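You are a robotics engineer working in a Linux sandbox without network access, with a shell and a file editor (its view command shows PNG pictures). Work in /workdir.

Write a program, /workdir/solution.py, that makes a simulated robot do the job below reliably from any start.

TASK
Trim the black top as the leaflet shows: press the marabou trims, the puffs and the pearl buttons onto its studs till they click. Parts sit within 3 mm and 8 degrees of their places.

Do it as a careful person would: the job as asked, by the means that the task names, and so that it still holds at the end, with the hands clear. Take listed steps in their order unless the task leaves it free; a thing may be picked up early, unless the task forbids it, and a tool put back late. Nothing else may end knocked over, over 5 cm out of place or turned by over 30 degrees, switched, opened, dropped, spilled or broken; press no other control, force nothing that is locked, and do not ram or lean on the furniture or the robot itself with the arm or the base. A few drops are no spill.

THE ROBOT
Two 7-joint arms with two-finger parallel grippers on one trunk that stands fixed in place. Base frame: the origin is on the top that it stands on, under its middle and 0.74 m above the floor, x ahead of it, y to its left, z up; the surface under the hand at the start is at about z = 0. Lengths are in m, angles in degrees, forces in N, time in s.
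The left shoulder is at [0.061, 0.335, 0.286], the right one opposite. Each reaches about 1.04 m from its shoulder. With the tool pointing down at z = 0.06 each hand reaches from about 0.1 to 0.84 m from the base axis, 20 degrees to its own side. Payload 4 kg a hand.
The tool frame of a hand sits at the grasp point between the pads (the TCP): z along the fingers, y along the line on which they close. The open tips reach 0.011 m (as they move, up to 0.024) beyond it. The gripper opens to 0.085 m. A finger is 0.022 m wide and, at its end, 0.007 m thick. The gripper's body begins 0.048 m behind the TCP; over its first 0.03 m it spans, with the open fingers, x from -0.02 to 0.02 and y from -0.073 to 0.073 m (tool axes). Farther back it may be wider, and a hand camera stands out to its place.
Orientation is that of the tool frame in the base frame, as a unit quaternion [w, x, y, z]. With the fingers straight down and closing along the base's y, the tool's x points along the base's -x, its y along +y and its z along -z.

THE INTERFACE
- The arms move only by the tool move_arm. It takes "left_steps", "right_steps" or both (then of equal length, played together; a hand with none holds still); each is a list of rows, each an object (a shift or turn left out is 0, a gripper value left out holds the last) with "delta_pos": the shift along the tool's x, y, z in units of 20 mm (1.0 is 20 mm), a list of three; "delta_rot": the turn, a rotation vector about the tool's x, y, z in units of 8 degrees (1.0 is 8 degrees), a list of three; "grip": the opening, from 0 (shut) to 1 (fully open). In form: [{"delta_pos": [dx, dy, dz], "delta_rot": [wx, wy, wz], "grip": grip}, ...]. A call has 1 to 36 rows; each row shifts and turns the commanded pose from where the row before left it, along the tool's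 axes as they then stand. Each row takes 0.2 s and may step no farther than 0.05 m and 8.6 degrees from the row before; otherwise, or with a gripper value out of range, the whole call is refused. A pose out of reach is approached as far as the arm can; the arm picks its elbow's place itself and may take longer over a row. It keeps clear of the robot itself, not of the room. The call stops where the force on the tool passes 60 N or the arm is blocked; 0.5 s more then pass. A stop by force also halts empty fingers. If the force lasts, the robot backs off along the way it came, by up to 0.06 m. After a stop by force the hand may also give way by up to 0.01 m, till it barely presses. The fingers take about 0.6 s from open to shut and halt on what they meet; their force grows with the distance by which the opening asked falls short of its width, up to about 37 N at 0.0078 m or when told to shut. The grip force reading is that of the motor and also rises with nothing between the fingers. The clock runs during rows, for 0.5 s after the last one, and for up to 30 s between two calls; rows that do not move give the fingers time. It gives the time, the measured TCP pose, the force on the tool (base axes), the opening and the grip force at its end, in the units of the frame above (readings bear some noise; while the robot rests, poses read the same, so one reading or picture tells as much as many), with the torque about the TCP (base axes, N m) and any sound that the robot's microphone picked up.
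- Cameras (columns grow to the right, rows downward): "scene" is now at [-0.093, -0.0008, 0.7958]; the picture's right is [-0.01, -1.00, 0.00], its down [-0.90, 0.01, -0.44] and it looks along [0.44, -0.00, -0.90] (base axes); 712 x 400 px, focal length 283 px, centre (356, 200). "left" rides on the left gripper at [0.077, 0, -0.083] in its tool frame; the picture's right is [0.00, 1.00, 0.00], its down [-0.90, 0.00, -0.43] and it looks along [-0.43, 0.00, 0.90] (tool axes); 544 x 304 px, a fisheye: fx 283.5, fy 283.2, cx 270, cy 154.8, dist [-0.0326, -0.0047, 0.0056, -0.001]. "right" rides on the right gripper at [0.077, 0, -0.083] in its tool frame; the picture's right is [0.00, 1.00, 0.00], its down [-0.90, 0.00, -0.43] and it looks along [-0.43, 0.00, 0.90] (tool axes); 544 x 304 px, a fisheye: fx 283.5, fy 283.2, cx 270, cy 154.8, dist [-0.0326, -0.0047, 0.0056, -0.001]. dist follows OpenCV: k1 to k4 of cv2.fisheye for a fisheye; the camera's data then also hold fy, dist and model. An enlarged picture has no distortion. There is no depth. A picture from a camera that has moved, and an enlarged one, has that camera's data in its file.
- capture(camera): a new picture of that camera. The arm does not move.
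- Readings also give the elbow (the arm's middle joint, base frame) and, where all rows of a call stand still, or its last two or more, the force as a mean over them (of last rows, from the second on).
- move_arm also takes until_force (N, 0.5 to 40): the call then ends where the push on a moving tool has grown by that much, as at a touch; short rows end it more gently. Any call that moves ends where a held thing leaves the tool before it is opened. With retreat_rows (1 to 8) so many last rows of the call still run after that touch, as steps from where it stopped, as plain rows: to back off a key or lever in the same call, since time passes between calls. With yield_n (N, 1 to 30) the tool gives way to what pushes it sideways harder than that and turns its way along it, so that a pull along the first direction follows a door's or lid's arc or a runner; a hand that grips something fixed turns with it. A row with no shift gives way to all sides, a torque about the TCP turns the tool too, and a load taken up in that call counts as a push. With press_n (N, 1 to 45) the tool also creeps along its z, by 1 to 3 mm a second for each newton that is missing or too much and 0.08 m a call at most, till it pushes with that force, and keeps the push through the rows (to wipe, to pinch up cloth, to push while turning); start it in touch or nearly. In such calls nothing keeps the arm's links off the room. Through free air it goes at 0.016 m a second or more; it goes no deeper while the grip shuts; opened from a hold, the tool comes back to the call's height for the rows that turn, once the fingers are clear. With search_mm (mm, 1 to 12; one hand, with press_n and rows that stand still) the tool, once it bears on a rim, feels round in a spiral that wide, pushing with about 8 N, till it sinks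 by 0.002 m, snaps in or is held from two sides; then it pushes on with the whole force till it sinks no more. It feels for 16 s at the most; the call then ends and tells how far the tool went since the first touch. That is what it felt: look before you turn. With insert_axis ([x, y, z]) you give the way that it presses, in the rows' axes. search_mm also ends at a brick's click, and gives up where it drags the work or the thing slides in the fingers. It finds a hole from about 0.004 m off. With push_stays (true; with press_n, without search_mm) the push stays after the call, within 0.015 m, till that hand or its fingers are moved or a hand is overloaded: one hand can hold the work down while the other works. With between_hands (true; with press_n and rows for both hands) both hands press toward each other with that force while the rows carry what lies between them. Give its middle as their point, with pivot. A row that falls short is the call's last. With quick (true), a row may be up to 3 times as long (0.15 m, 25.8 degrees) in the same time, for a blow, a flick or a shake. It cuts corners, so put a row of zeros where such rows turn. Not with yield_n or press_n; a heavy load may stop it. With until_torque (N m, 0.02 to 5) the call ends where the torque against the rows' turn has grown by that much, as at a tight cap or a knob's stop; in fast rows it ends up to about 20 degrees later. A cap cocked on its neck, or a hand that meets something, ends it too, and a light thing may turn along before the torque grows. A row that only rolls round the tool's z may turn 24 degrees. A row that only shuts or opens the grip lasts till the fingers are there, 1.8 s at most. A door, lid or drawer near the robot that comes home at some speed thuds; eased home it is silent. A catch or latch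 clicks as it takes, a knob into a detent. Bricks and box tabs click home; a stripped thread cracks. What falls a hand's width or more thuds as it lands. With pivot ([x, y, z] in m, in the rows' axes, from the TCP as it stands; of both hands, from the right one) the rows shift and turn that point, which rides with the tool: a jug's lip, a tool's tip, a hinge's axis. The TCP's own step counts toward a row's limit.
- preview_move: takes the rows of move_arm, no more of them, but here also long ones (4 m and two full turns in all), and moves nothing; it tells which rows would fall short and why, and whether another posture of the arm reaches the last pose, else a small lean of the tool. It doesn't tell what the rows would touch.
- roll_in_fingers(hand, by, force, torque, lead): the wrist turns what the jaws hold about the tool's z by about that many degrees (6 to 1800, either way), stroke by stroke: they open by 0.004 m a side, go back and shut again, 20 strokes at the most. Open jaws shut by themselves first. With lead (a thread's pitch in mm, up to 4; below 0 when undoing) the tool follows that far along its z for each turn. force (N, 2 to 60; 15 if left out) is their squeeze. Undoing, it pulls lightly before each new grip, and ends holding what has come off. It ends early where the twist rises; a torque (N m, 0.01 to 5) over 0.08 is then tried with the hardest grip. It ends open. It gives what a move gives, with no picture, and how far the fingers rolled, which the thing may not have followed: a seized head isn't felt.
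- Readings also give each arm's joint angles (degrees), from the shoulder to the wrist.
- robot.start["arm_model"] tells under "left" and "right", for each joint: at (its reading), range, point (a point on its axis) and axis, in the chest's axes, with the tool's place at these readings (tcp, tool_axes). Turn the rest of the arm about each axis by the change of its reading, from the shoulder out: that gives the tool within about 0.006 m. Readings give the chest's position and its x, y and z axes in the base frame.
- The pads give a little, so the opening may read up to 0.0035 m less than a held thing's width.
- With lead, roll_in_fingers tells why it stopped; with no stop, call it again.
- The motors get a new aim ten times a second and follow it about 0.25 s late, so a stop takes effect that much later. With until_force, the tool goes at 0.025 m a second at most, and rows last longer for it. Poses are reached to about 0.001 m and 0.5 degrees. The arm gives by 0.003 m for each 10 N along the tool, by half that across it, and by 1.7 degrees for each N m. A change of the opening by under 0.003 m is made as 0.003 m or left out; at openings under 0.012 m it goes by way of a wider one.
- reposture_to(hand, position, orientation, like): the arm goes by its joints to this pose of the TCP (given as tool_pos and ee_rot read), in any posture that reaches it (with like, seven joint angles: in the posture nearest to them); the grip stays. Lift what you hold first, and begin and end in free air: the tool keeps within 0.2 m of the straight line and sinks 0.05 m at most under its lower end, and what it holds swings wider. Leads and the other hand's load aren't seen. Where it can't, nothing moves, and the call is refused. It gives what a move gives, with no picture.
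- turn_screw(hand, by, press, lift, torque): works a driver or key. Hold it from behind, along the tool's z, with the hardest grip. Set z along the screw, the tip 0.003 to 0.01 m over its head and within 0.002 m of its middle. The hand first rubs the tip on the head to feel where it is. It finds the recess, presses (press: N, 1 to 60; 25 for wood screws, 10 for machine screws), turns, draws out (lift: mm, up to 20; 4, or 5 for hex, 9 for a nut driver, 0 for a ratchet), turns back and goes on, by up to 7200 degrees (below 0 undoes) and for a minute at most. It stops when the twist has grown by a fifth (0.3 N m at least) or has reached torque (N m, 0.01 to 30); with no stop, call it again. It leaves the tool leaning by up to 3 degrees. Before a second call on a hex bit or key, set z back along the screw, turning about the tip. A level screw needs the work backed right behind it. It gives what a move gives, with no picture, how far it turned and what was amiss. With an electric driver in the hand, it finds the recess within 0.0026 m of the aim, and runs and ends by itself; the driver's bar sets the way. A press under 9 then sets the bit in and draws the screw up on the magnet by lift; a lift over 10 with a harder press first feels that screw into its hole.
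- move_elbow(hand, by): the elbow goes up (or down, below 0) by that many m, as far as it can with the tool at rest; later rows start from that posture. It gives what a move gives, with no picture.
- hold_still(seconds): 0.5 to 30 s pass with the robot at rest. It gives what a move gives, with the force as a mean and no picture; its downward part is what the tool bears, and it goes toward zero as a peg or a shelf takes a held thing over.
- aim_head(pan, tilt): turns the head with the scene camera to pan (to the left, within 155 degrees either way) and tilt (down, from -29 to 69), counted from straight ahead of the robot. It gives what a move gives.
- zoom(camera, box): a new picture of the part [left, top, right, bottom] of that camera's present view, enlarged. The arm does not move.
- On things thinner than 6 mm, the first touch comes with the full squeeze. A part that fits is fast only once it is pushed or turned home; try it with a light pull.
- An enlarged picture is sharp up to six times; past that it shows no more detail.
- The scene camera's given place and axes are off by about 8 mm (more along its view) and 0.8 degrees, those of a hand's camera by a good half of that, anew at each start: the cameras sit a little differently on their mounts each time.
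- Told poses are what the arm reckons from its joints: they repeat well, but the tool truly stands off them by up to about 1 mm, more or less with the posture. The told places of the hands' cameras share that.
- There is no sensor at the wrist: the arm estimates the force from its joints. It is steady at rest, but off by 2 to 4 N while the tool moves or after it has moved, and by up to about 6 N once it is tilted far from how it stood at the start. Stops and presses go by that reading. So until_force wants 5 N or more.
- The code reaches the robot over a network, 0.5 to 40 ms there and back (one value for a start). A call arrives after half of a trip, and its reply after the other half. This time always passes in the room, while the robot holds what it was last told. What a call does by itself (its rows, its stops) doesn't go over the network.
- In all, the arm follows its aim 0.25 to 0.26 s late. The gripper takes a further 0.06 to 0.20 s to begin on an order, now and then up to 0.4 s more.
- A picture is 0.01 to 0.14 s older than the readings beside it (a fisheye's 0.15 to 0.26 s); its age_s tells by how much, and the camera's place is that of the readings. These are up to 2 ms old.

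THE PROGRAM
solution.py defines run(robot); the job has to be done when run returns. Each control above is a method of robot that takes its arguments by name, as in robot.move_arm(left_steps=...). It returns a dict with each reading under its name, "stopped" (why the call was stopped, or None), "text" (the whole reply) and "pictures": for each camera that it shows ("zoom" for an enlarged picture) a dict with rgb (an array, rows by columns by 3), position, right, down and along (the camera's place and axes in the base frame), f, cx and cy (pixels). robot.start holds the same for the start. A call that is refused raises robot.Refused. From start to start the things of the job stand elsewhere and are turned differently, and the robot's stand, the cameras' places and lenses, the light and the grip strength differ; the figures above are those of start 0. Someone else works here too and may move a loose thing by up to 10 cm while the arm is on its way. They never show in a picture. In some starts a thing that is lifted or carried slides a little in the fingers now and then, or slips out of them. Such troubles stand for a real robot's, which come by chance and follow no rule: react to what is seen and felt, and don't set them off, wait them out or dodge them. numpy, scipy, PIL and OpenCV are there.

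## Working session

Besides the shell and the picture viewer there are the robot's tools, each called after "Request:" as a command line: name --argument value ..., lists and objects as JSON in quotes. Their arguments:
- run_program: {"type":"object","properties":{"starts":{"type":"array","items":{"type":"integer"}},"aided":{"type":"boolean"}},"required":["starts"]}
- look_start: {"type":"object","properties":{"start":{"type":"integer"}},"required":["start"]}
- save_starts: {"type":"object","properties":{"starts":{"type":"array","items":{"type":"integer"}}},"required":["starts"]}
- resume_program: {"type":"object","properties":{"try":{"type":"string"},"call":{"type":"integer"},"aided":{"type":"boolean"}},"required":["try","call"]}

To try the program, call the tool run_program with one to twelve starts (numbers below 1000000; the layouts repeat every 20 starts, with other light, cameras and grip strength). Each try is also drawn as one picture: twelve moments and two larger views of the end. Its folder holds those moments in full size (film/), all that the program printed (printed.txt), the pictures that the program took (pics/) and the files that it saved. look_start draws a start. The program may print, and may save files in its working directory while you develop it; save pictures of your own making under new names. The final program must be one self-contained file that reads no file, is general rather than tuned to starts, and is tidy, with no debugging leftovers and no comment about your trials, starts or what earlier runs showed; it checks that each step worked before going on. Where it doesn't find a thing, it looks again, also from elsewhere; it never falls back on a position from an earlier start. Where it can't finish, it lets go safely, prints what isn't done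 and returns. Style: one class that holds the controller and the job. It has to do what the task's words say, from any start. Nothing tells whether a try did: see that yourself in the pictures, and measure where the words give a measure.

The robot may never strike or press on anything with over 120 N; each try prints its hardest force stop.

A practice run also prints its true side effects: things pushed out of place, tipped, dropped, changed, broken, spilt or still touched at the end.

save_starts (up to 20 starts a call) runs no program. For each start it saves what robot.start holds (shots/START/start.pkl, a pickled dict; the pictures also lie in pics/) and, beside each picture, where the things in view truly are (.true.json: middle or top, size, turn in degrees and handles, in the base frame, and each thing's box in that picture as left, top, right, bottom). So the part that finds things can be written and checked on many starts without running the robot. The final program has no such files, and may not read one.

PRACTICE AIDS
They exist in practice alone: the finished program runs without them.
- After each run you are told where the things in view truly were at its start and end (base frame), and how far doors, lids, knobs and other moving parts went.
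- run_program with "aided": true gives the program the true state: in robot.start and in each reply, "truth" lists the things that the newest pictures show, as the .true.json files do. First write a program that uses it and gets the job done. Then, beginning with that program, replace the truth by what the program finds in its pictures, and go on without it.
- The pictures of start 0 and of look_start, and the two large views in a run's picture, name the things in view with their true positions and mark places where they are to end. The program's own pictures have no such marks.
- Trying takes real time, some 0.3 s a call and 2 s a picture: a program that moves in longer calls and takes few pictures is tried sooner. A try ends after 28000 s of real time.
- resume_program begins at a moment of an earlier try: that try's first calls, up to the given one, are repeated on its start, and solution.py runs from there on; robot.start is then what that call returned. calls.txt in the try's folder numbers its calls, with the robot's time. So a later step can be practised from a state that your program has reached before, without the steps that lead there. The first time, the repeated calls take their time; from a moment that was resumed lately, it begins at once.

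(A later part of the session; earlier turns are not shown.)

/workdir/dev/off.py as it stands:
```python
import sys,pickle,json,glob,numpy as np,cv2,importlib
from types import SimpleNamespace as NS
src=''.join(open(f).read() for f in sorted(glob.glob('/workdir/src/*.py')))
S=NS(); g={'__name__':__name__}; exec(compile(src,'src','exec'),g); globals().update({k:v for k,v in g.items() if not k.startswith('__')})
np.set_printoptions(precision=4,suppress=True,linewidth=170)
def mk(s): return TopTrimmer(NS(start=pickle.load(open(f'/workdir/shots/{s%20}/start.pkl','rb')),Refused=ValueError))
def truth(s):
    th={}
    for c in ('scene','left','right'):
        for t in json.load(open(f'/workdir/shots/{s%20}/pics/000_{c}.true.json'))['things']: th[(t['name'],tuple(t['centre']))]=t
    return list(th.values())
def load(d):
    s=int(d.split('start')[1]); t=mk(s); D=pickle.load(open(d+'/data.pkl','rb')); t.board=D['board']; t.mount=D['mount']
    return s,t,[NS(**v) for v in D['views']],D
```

```bash
cd /workdir; for s in 3 9 11 14; do echo "## $s"; grep -vE "fitted|====|^    [a-z]|\^\^|touch|truth|ends|^$" runs/021_start$s/printed.txt | sed -E 's/est \[[^]]*\]//; s/ +/ /g' | cut -c1-150 ; done
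```

```text
## 3
[ 78.2 s] plan: #15 puff [0.4739 0.2781 0. ] yaw 0 tilt 0.0 -> [ 0.3866 -0.4394 0. ] spot right [10. 0.] along 0.003 keep 0.02
[ 159.6 s] PICS puff #17-20 yaw 0 true [0.384, -0.439, 0.014] yaw -138.0 tilt 0 z [0.0, 0.028]
[ 159.6 s] turn: #21 puff [ 0.384 -0.439 0. ] yaw 60 tilt 120 swing 90 right [45. 0.]
[ 209.3 s] PICS puff #22-25 yaw 60 true [0.384, -0.438, 0.018] yaw 150.0 tilt 90 z [-0.004, 0.039]
[ 209.3 s] turn: #26 puff [ 0.384 -0.438 0. ] yaw 60 tilt 120 swing 90 right [45. 0.]
[ 270.8 s] PICS puff #27-30 yaw 60 true [0.381, -0.443, 0.014] yaw 75.0 tilt 180 z [0.0, 0.028]
--- back
[ 270.8 s] turn: #31 puff [ 0.381 -0.443 0. ] yaw 240 tilt 120 swing 90 right [45. 0.]
STOP the puff isn't seen where it lay
[ 287.6 s] plan: #35 button [ 0.449 -0.342 0. ] yaw 0 tilt 0.0 -> [ 0.3066 -0.4795 0. ] spot right [0. 0.] along 0.000 keep 0.02
[ 335.0 s] PICS button #37-40 yaw 0 true [0.306, -0.48, 0.007] yaw -84.0 tilt 0 z [0.0, 0.013]
[ 335.0 s] turn: #41 button [ 0.306 -0.48 0. ] yaw 30 tilt 120 swing 80 right [40. 0.]
[ 384.1 s] PICS button #42-45 yaw 30 true [0.307, -0.482, 0.01] yaw -60.0 tilt 90 z [-0.004, 0.024]
[ 384.1 s] turn: #46 button [ 0.307 -0.482 0. ] yaw 30 tilt 120 swing 80 right [40. 0.]
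[ 435.5 s] PICS button #47-50 yaw 30 true [0.304, -0.483, 0.007] yaw -24.0 tilt 180 z [0.0, 0.013]
--- back
[ 435.5 s] turn: #51 button [ 0.304 -0.483 0. ] yaw 210 tilt 120 swing 80 right [40. 0.]
[ 484.5 s] PICS button #52-55 yaw 210 true [0.303, -0.48, 0.01] yaw -60.0 tilt 90 z [-0.002, 0.022]
no turn plan
Traceback (most recent call last):
 File "solution.py", line 1505, in run
 File "solution.py", line 1534, in cycle
 P=t.fetch_plan(t.loose(kind),good)
 File "solution.py", line 1038, in fetch_plan
 File "solution.py", line 1031, in free_spots
 File "solution.py", line 819, in out_of_sight
 File "solution.py", line 816, in shows
 File "solution.py", line 456, in sample
cv2.error: OpenCV(4.12.0) /io/opencv/modules/imgproc/src/imgwarp.cpp:1703: error: (-215:Assertion failed) !_map1.empty() in function 'remap'
## 9
[ 76.8 s] plan: #15 puff [0.4289 0.4452 0. ] yaw 0 tilt 0.0 -> [0.4456 0.3595 0. ] spot left [0. 0.] along 0.000 keep 0.02
[ 151.2 s] PICS puff #17-20 yaw 0 true [0.447, 0.359, 0.014] yaw 170.0 tilt 0 z [0.0, 0.028]
[ 151.2 s] turn: #21 puff [0.447 0.359 0. ] yaw 60 tilt 120 swing 76 left [38. 0.]
[ 205.2 s] PICS puff #22-25 yaw 60 true [0.448, 0.354, 0.018] yaw 152.0 tilt 90 z [-0.003, 0.038]
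[ 205.2 s] turn: #26 puff [0.448 0.354 0. ] yaw 60 tilt 120 swing 76 left [38. 0.]
[ 265.1 s] PICS puff #27-30 yaw 60 true [0.446, 0.346, 0.014] yaw 137.0 tilt 180 z [0.0, 0.028]
--- back
[ 265.1 s] turn: #31 puff [0.446 0.346 0. ] yaw 240 tilt 120 swing 90 left [55. 0.]
STOP the left arm finds no way
[ 307.0 s] PICS button #34-37 yaw 0 true [0.523, -0.39, 0.007] yaw 59.0 tilt 0 z [0.0, 0.013]
[ 307.0 s] turn: #38 button [ 0.523 -0.39 0. ] yaw 90 tilt 120 swing 80 right [40. 0.]
[ 354.3 s] PICS button #39-42 yaw 90 true [0.524, -0.39, 0.01] yaw 2.0 tilt 90 z [-0.004, 0.024]
[ 354.3 s] turn: #43 button [ 0.524 -0.39 0. ] yaw 90 tilt 120 swing 80 right [40. 0.]
[ 401.6 s] PICS button #44-47 yaw 90 true [0.523, -0.395, 0.007] yaw -53.0 tilt 180 z [0.0, 0.013]
--- back
[ 401.6 s] turn: #48 button [ 0.523 -0.395 0. ] yaw 270 tilt 120 swing 80 right [40. 0.]
[ 458.9 s] PICS button #49-52 yaw 270 true [0.52, -0.393, 0.01] yaw 0.0 tilt 90 z [-0.002, 0.021]
[ 458.9 s] turn: #53 button [ 0.52 -0.393 0. ] yaw 270 tilt 120 swing 80 right [40. 0.]
[ 516.3 s] PICS button #54-57 yaw 270 true [0.519, -0.381, 0.007] yaw 80.0 tilt 0 z [0.0, 0.013]
[ 516.3 s] plan: #58 white trim [0.1775 0.3904 0. ] yaw 86 tilt 0.0 -> [ 0.3262 -0.4806 0. ] spot left [ 17. -14.] along -0.027 keep 0.02
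[ 584.3 s] PICS white trim #60-61 yaw 131 true [0.323, -0.48, 0.01] yaw -52.0 tilt 0 z [0.0, 0.019]
[ 584.3 s] turn: #62 white trim [ 0.323 -0.48 0. ] yaw 131 tilt 120 swing 55 right [ 0. -20.]
[ 619.6 s] PICS white trim #63-64 yaw 127 true [0.321, -0.481, 0.012] yaw -52.0 tilt 54 z [-0.002, 0.027]
[ 619.6 s] turn: #65 white trim [ 0.321 -0.481 0. ] yaw 127 tilt 120 swing 55 right [ 0. -20.]
[ 658.8 s] PICS white trim #66-67 yaw 127 true [0.324, -0.478, 0.011] yaw -54.0 tilt 90 z [0.0, 0.022]
[ 658.8 s] turn: #68 white trim [ 0.324 -0.478 0. ] yaw 127 tilt 120 swing 55 right [ 0. -20.]
[ 699.8 s] PICS white trim #69-70 yaw 126 true [0.322, -0.48, 0.01] yaw -54.0 tilt 135 z [-0.004, 0.025]
[ 699.8 s] turn: #71 white trim [ 0.322 -0.48 0. ] yaw 126 tilt 120 swing 55 right [ 0. -20.]
[ 735.2 s] PICS white trim #72-73 yaw 124 true [0.319, -0.48, 0.01] yaw -56.0 tilt 180 z [0.0, 0.019]
--- back
[ 735.2 s] turn: #74 white trim [ 0.319 -0.48 0. ] yaw 304 tilt 120 swing 44 right [ 0. 22.]
[ 775.2 s] PICS white trim #75-76 yaw 304 true [0.319, -0.48, 0.01] yaw -55.0 tilt 135 z [-0.004, 0.025]
[ 775.2 s] turn: #77 white trim [ 0.319 -0.48 0. ] yaw 304 tilt 120 swing 44 right [ 0. 22.]
[ 815.9 s] PICS white trim #78-79 yaw 305 true [0.321, -0.479, 0.011] yaw -55.0 tilt 90 z [0.0, 0.022]
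[ 815.9 s] turn: #80 white trim [ 0.321 -0.479 0. ] yaw 305 tilt 120 swing 44 right [ 0. 22.]
[ 857.1 s] PICS white trim #81-82 yaw 306 true [0.317, -0.482, 0.011] yaw -55.0 tilt 90 z [0.0, 0.022]
[ 857.1 s] turn: #83 white trim [ 0.317 -0.482 0. ] yaw 306 tilt 120 swing 44 right [ 0. 22.]
[ 897.9 s] PICS white trim #84-85 yaw 305 true [0.312, -0.486, 0.011] yaw -54.0 tilt 90 z [0.0, 0.022]
[ 897.9 s] turn: #86 white trim [ 0.312 -0.486 0. ] yaw 305 tilt 120 swing 44 right [ 0. 22.]
[ 938.8 s] PICS white trim #87-88 yaw 306 true [0.307, -0.49, 0.011] yaw -54.0 tilt 90 z [0.0, 0.022]
[ 938.8 s] turn: #89 white trim [ 0.307 -0.49 0. ] yaw 306 tilt 120 swing 44 right [ 0. 22.]
[ 979.4 s] PICS white trim #90-91 yaw 306 true [0.302, -0.494, 0.011] yaw -54.0 tilt 90 z [0.0, 0.022]
[ 979.4 s] turn: #92 white trim [ 0.302 -0.494 0. ] yaw 306 tilt 120 swing 44 right [ 0. 22.]
Traceback (most recent call last):
 File "solution.py", line 1505, in run
 File "solution.py", line 1546, in cycle
 File "solution.py", line 1521, in pics
ValueError: min() iterable argument is empty
## 11
[ 77.5 s] plan: #15 puff [0.1554 0.2662 0. ] yaw 0 tilt 0.0 -> [ 0.4077 -0.2794 0. ] spot right [-10. 0.] along 0.002 keep 0.02
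STOP the fingers aren't round the puff
[ 162.3 s] PICS button #21-24 yaw 0 true [0.572, -0.355, 0.007] yaw 118.0 tilt 0 z [0.0, 0.013]
no turn plan
[ 162.3 s] plan: #25 white trim [0.2049 0.4291 0. ] yaw 3 tilt 0.0 -> [ 0.4879 -0.4793 0. ] spot right [-10. 14.] along -0.024 keep 0.02
[ 225.3 s] PICS white trim #27-28 yaw 3 true [0.484, -0.481, 0.01] yaw 2.0 tilt 0 z [0.0, 0.019]
[ 225.3 s] turn: #29 white trim [ 0.484 -0.481 0. ] yaw 3 tilt 120 swing 55 right [ 0. 20.]
[ 267.9 s] PICS white trim #30-31 yaw 2 true [0.484, -0.479, 0.012] yaw 2.0 tilt 54 z [-0.002, 0.027]
[ 267.9 s] turn: #32 white trim [ 0.484 -0.479 0. ] yaw 2 tilt 120 swing 55 right [ 0. 20.]
[ 311.0 s] PICS white trim #33-34 yaw 3 true [0.483, -0.476, 0.01] yaw 2.0 tilt 135 z [-0.004, 0.025]
[ 311.0 s] turn: #35 white trim [ 0.483 -0.476 0. ] yaw 3 tilt 120 swing 55 right [ 0. 20.]
[ 352.1 s] PICS white trim #36-37 yaw 3 true [0.483, -0.474, 0.01] yaw 3.0 tilt 180 z [0.0, 0.019]
--- back
[ 352.1 s] turn: #38 white trim [ 0.483 -0.474 0. ] yaw 183 tilt 120 swing 44 right [ 0. -22.]
[ 391.3 s] PICS white trim #39-40 yaw 183 true [0.483, -0.475, 0.01] yaw 3.0 tilt 135 z [-0.004, 0.025]
[ 391.3 s] turn: #41 white trim [ 0.483 -0.475 0. ] yaw 183 tilt 120 swing 44 right [ 0. -22.]
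[ 431.9 s] PICS white trim #42-43 yaw 182 true [0.484, -0.476, 0.011] yaw 2.0 tilt 90 z [0.0, 0.022]
[ 431.9 s] turn: #44 white trim [ 0.484 -0.476 0. ] yaw 182 tilt 120 swing 44 right [ 0. -22.]
[ 472.8 s] PICS white trim #45-46 yaw 182 true [0.483, -0.46, 0.01] yaw 3.0 tilt 180 z [0.0, 0.019]
[ 472.8 s] turn: #47 white trim [ 0.483 -0.46 0. ] yaw 182 tilt 120 swing 44 right [ 0. -22.]
[ 512.5 s] PICS white trim #48-49 yaw 182 true [0.482, -0.461, 0.01] yaw 2.0 tilt 135 z [-0.004, 0.025]
[ 512.5 s] turn: #50 white trim [ 0.482 -0.461 0. ] yaw 182 tilt 120 swing 44 right [ 0. -22.]
[ 551.3 s] PICS white trim #51-52 yaw 181 true [0.482, -0.462, 0.011] yaw 1.0 tilt 90 z [0.0, 0.022]
[ 551.3 s] turn: #53 white trim [ 0.482 -0.462 0. ] yaw 181 tilt 120 swing 44 right [ 0. -22.]
[ 589.8 s] PICS white trim #54-55 yaw 181 true [0.482, -0.457, 0.011] yaw 1.0 tilt 90 z [0.0, 0.022]
[ 589.8 s] turn: #56 white trim [ 0.482 -0.457 0. ] yaw 181 tilt 120 swing 44 right [ 0. -22.]
[ 630.2 s] PICS white trim #57-58 yaw 181 true [0.481, -0.442, 0.01] yaw 2.0 tilt 180 z [0.0, 0.019]
[ 630.2 s] turn: #59 white trim [ 0.481 -0.442 0. ] yaw 181 tilt 120 swing 44 right [ 0. -22.]
[ 669.3 s] PICS white trim #60-61 yaw 180 true [0.48, -0.442, 0.01] yaw 1.0 tilt 135 z [-0.004, 0.025]
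Traceback (most recent call last):
 File "solution.py", line 1505, in run
 File "solution.py", line 1534, in cycle
 P=t.fetch_plan(t.loose(kind),good)
 File "solution.py", line 1038, in fetch_plan
 File "solution.py", line 1031, in free_spots
 File "solution.py", line 819, in out_of_sight
 File "solution.py", line 816, in shows
 File "solution.py", line 456, in sample
cv2.error: OpenCV(4.12.0) /io/opencv/modules/imgproc/src/imgwarp.cpp:1703: error: (-215:Assertion failed) !_map1.empty() in function 'remap'
## 14
[ 76.8 s] plan: #15 puff [0.5579 0.3155 0. ] yaw 0 tilt 0.0 -> [0.4356 0.3298 0. ] spot left [0. 0.] along 0.000 keep 0.02
[ 145.8 s] PICS puff #17-20 yaw 0 true [0.435, 0.329, 0.014] yaw -166.0 tilt 0 z [0.0, 0.028]
[ 145.8 s] turn: #21 puff [0.435 0.329 0. ] yaw 60 tilt 120 swing 90 left [-45. 0.]
STOP the puff isn't seen where it lay
[ 167.2 s] plan: #25 button [ 0.539 -0.2569 0. ] yaw 0 tilt 0.0 -> [ 0.3959 -0.3502 0. ] spot right [0. 0.] along 0.000 keep 0.02
[ 236.2 s] PICS button #27-30 yaw 0 true [0.397, -0.352, 0.007] yaw -44.0 tilt 0 z [0.0, 0.013]
[ 236.2 s] turn: #31 button [ 0.397 -0.352 0. ] yaw 60 tilt 120 swing 80 right [40. 0.]
[ 286.1 s] PICS button #32-35 yaw 60 true [0.396, -0.351, 0.01] yaw -35.0 tilt 90 z [-0.001, 0.021]
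[ 286.1 s] turn: #36 button [ 0.396 -0.351 0. ] yaw 60 tilt 120 swing 80 right [40. 0.]
[ 345.9 s] PICS button #37-40 yaw 60 true [0.395, -0.355, 0.007] yaw -20.0 tilt 180 z [0.0, 0.013]
--- back
[ 345.9 s] turn: #41 button [ 0.395 -0.355 0. ] yaw 240 tilt 120 swing 80 right [40. 0.]
[ 395.3 s] PICS button #42-45 yaw 240 true [0.397, -0.353, 0.01] yaw -31.0 tilt 90 z [-0.002, 0.022]
[ 395.3 s] turn: #46 button [ 0.397 -0.353 0. ] yaw 240 tilt 120 swing 80 right [40. 0.]
[ 445.1 s] PICS button #47-50 yaw 240 true [0.405, -0.343, 0.007] yaw -40.0 tilt 0 z [0.0, 0.013]
[ 445.1 s] plan: #51 white trim [0.2437 0.4716 0. ] yaw 105 tilt 0.0 -> [0.4355 0.4098 0. ] spot left [10. 0.] along -0.002 keep 0.02
STOP the white trim can't be carried in this grip
[ 491.9 s] PICS black trim #56-57 yaw 175 true [0.399, -0.261, 0.01] yaw -5.0 tilt 0 z [0.0, 0.019]
[ 491.9 s] turn: #58 black trim [ 0.399 -0.261 0. ] yaw 175 tilt 120 swing 55 right [ 0. -20.]
[ 527.8 s] PICS black trim #59-60 yaw 175 true [0.397, -0.287, 0.01] yaw -5.0 tilt 180 z [0.0, 0.019]
--- back
[ 527.8 s] turn: #61 black trim [ 0.397 -0.287 0. ] yaw 355 tilt 120 swing 52 right [ 0. 26.]
[ 566.0 s] PICS black trim #62-63 yaw 356 true [0.397, -0.283, 0.011] yaw -4.0 tilt 90 z [0.0, 0.022]
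[ 566.0 s] turn: #64 black trim [ 0.397 -0.283 0. ] yaw 356 tilt 120 swing 52 right [ 0. 26.]
[ 606.8 s] PICS black trim #65-66 yaw 356 true [0.396, -0.307, 0.01] yaw -4.0 tilt 180 z [0.0, 0.019]
no turn plan
```

```bash
cd /workdir
cd dev; python3 vw.py 8 225 021s3:17,18,19,20,22,23,24,25,27,28,29,30,31,31m 021s14:21,21m 021s3:37,38,39,40,42,43,44,45,47,48,49,50,52,53,54,55
```

```text
021s3 31m [('button', [0.4509, -0.3435], 0, np.float64(1.0)), ('button', [0.2976, -0.3583], 0, np.float64(1.0)), ('black trim', [0.5506, -0.3553], 122, np.float64(0.69)), ('black trim', [0.3467, -0.3429], 81, np.float64(1.0))]
021s14 21m [('puff', [0.4808, 0.2973], 0, np.float64(0.58))]
```

View /workdir/v/a.png

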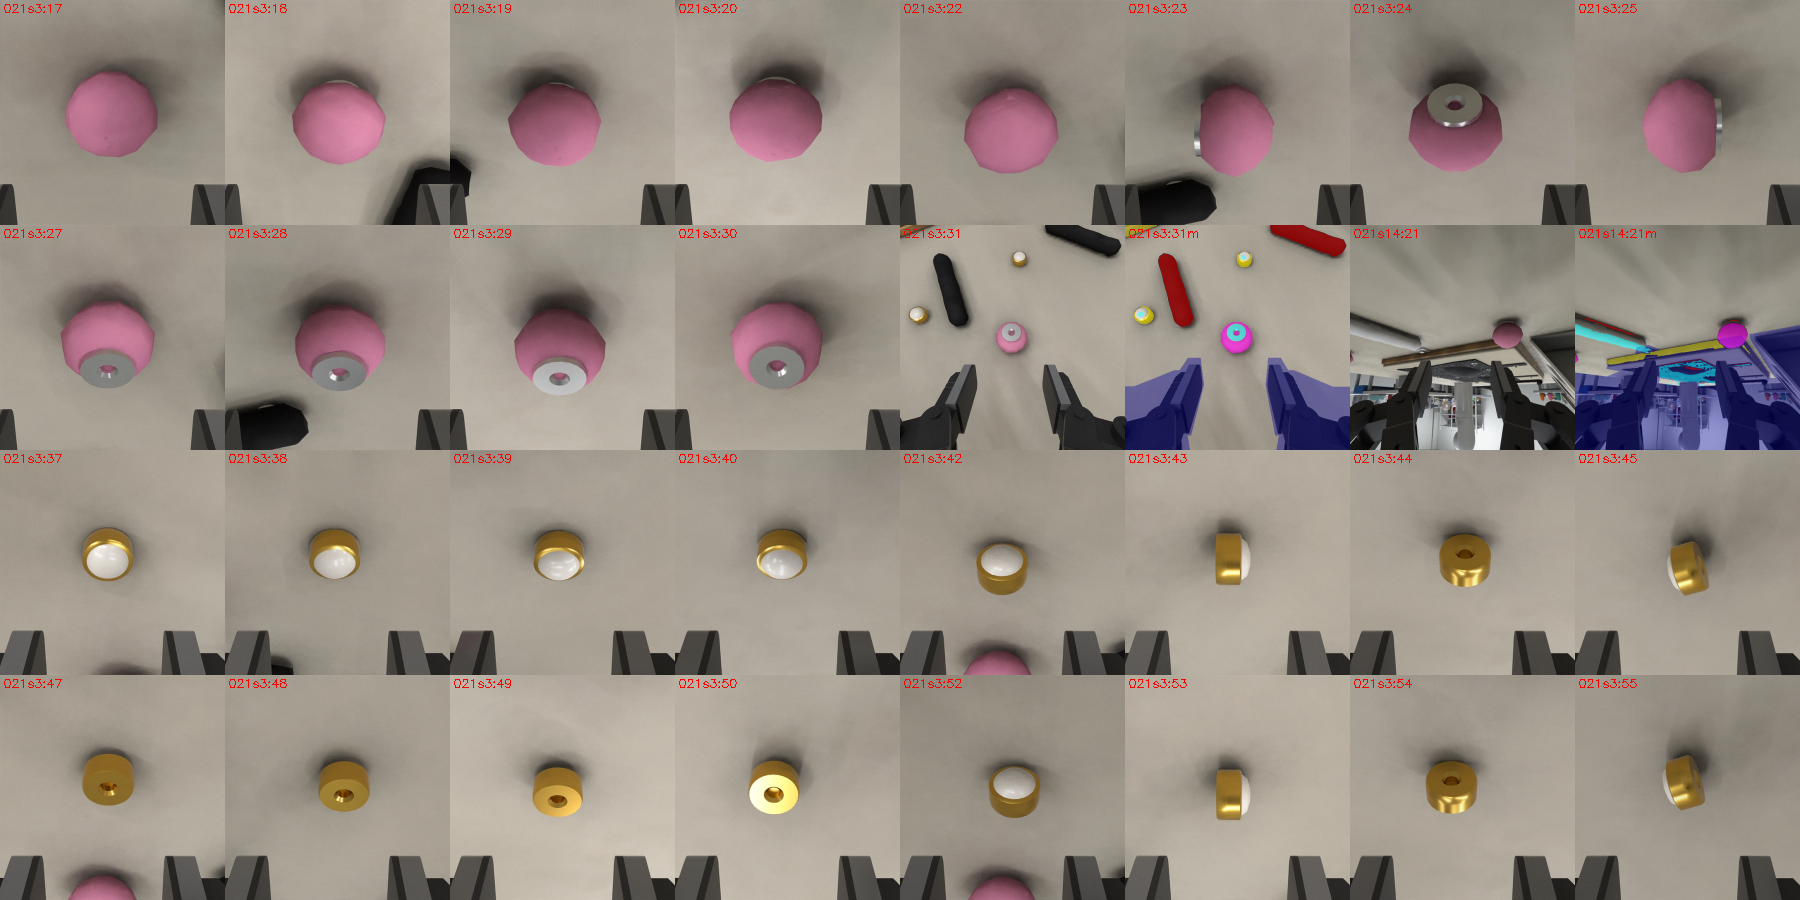

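```bash
cd /workdir/dev; python3 vw.py 5 360 021s11:27,30,42,33,36,28,31,43,34,37 020s9:26,29,32,35 021s14:59 020s9:27,30,33,36 021s14:60
```

```text
(no output)
```

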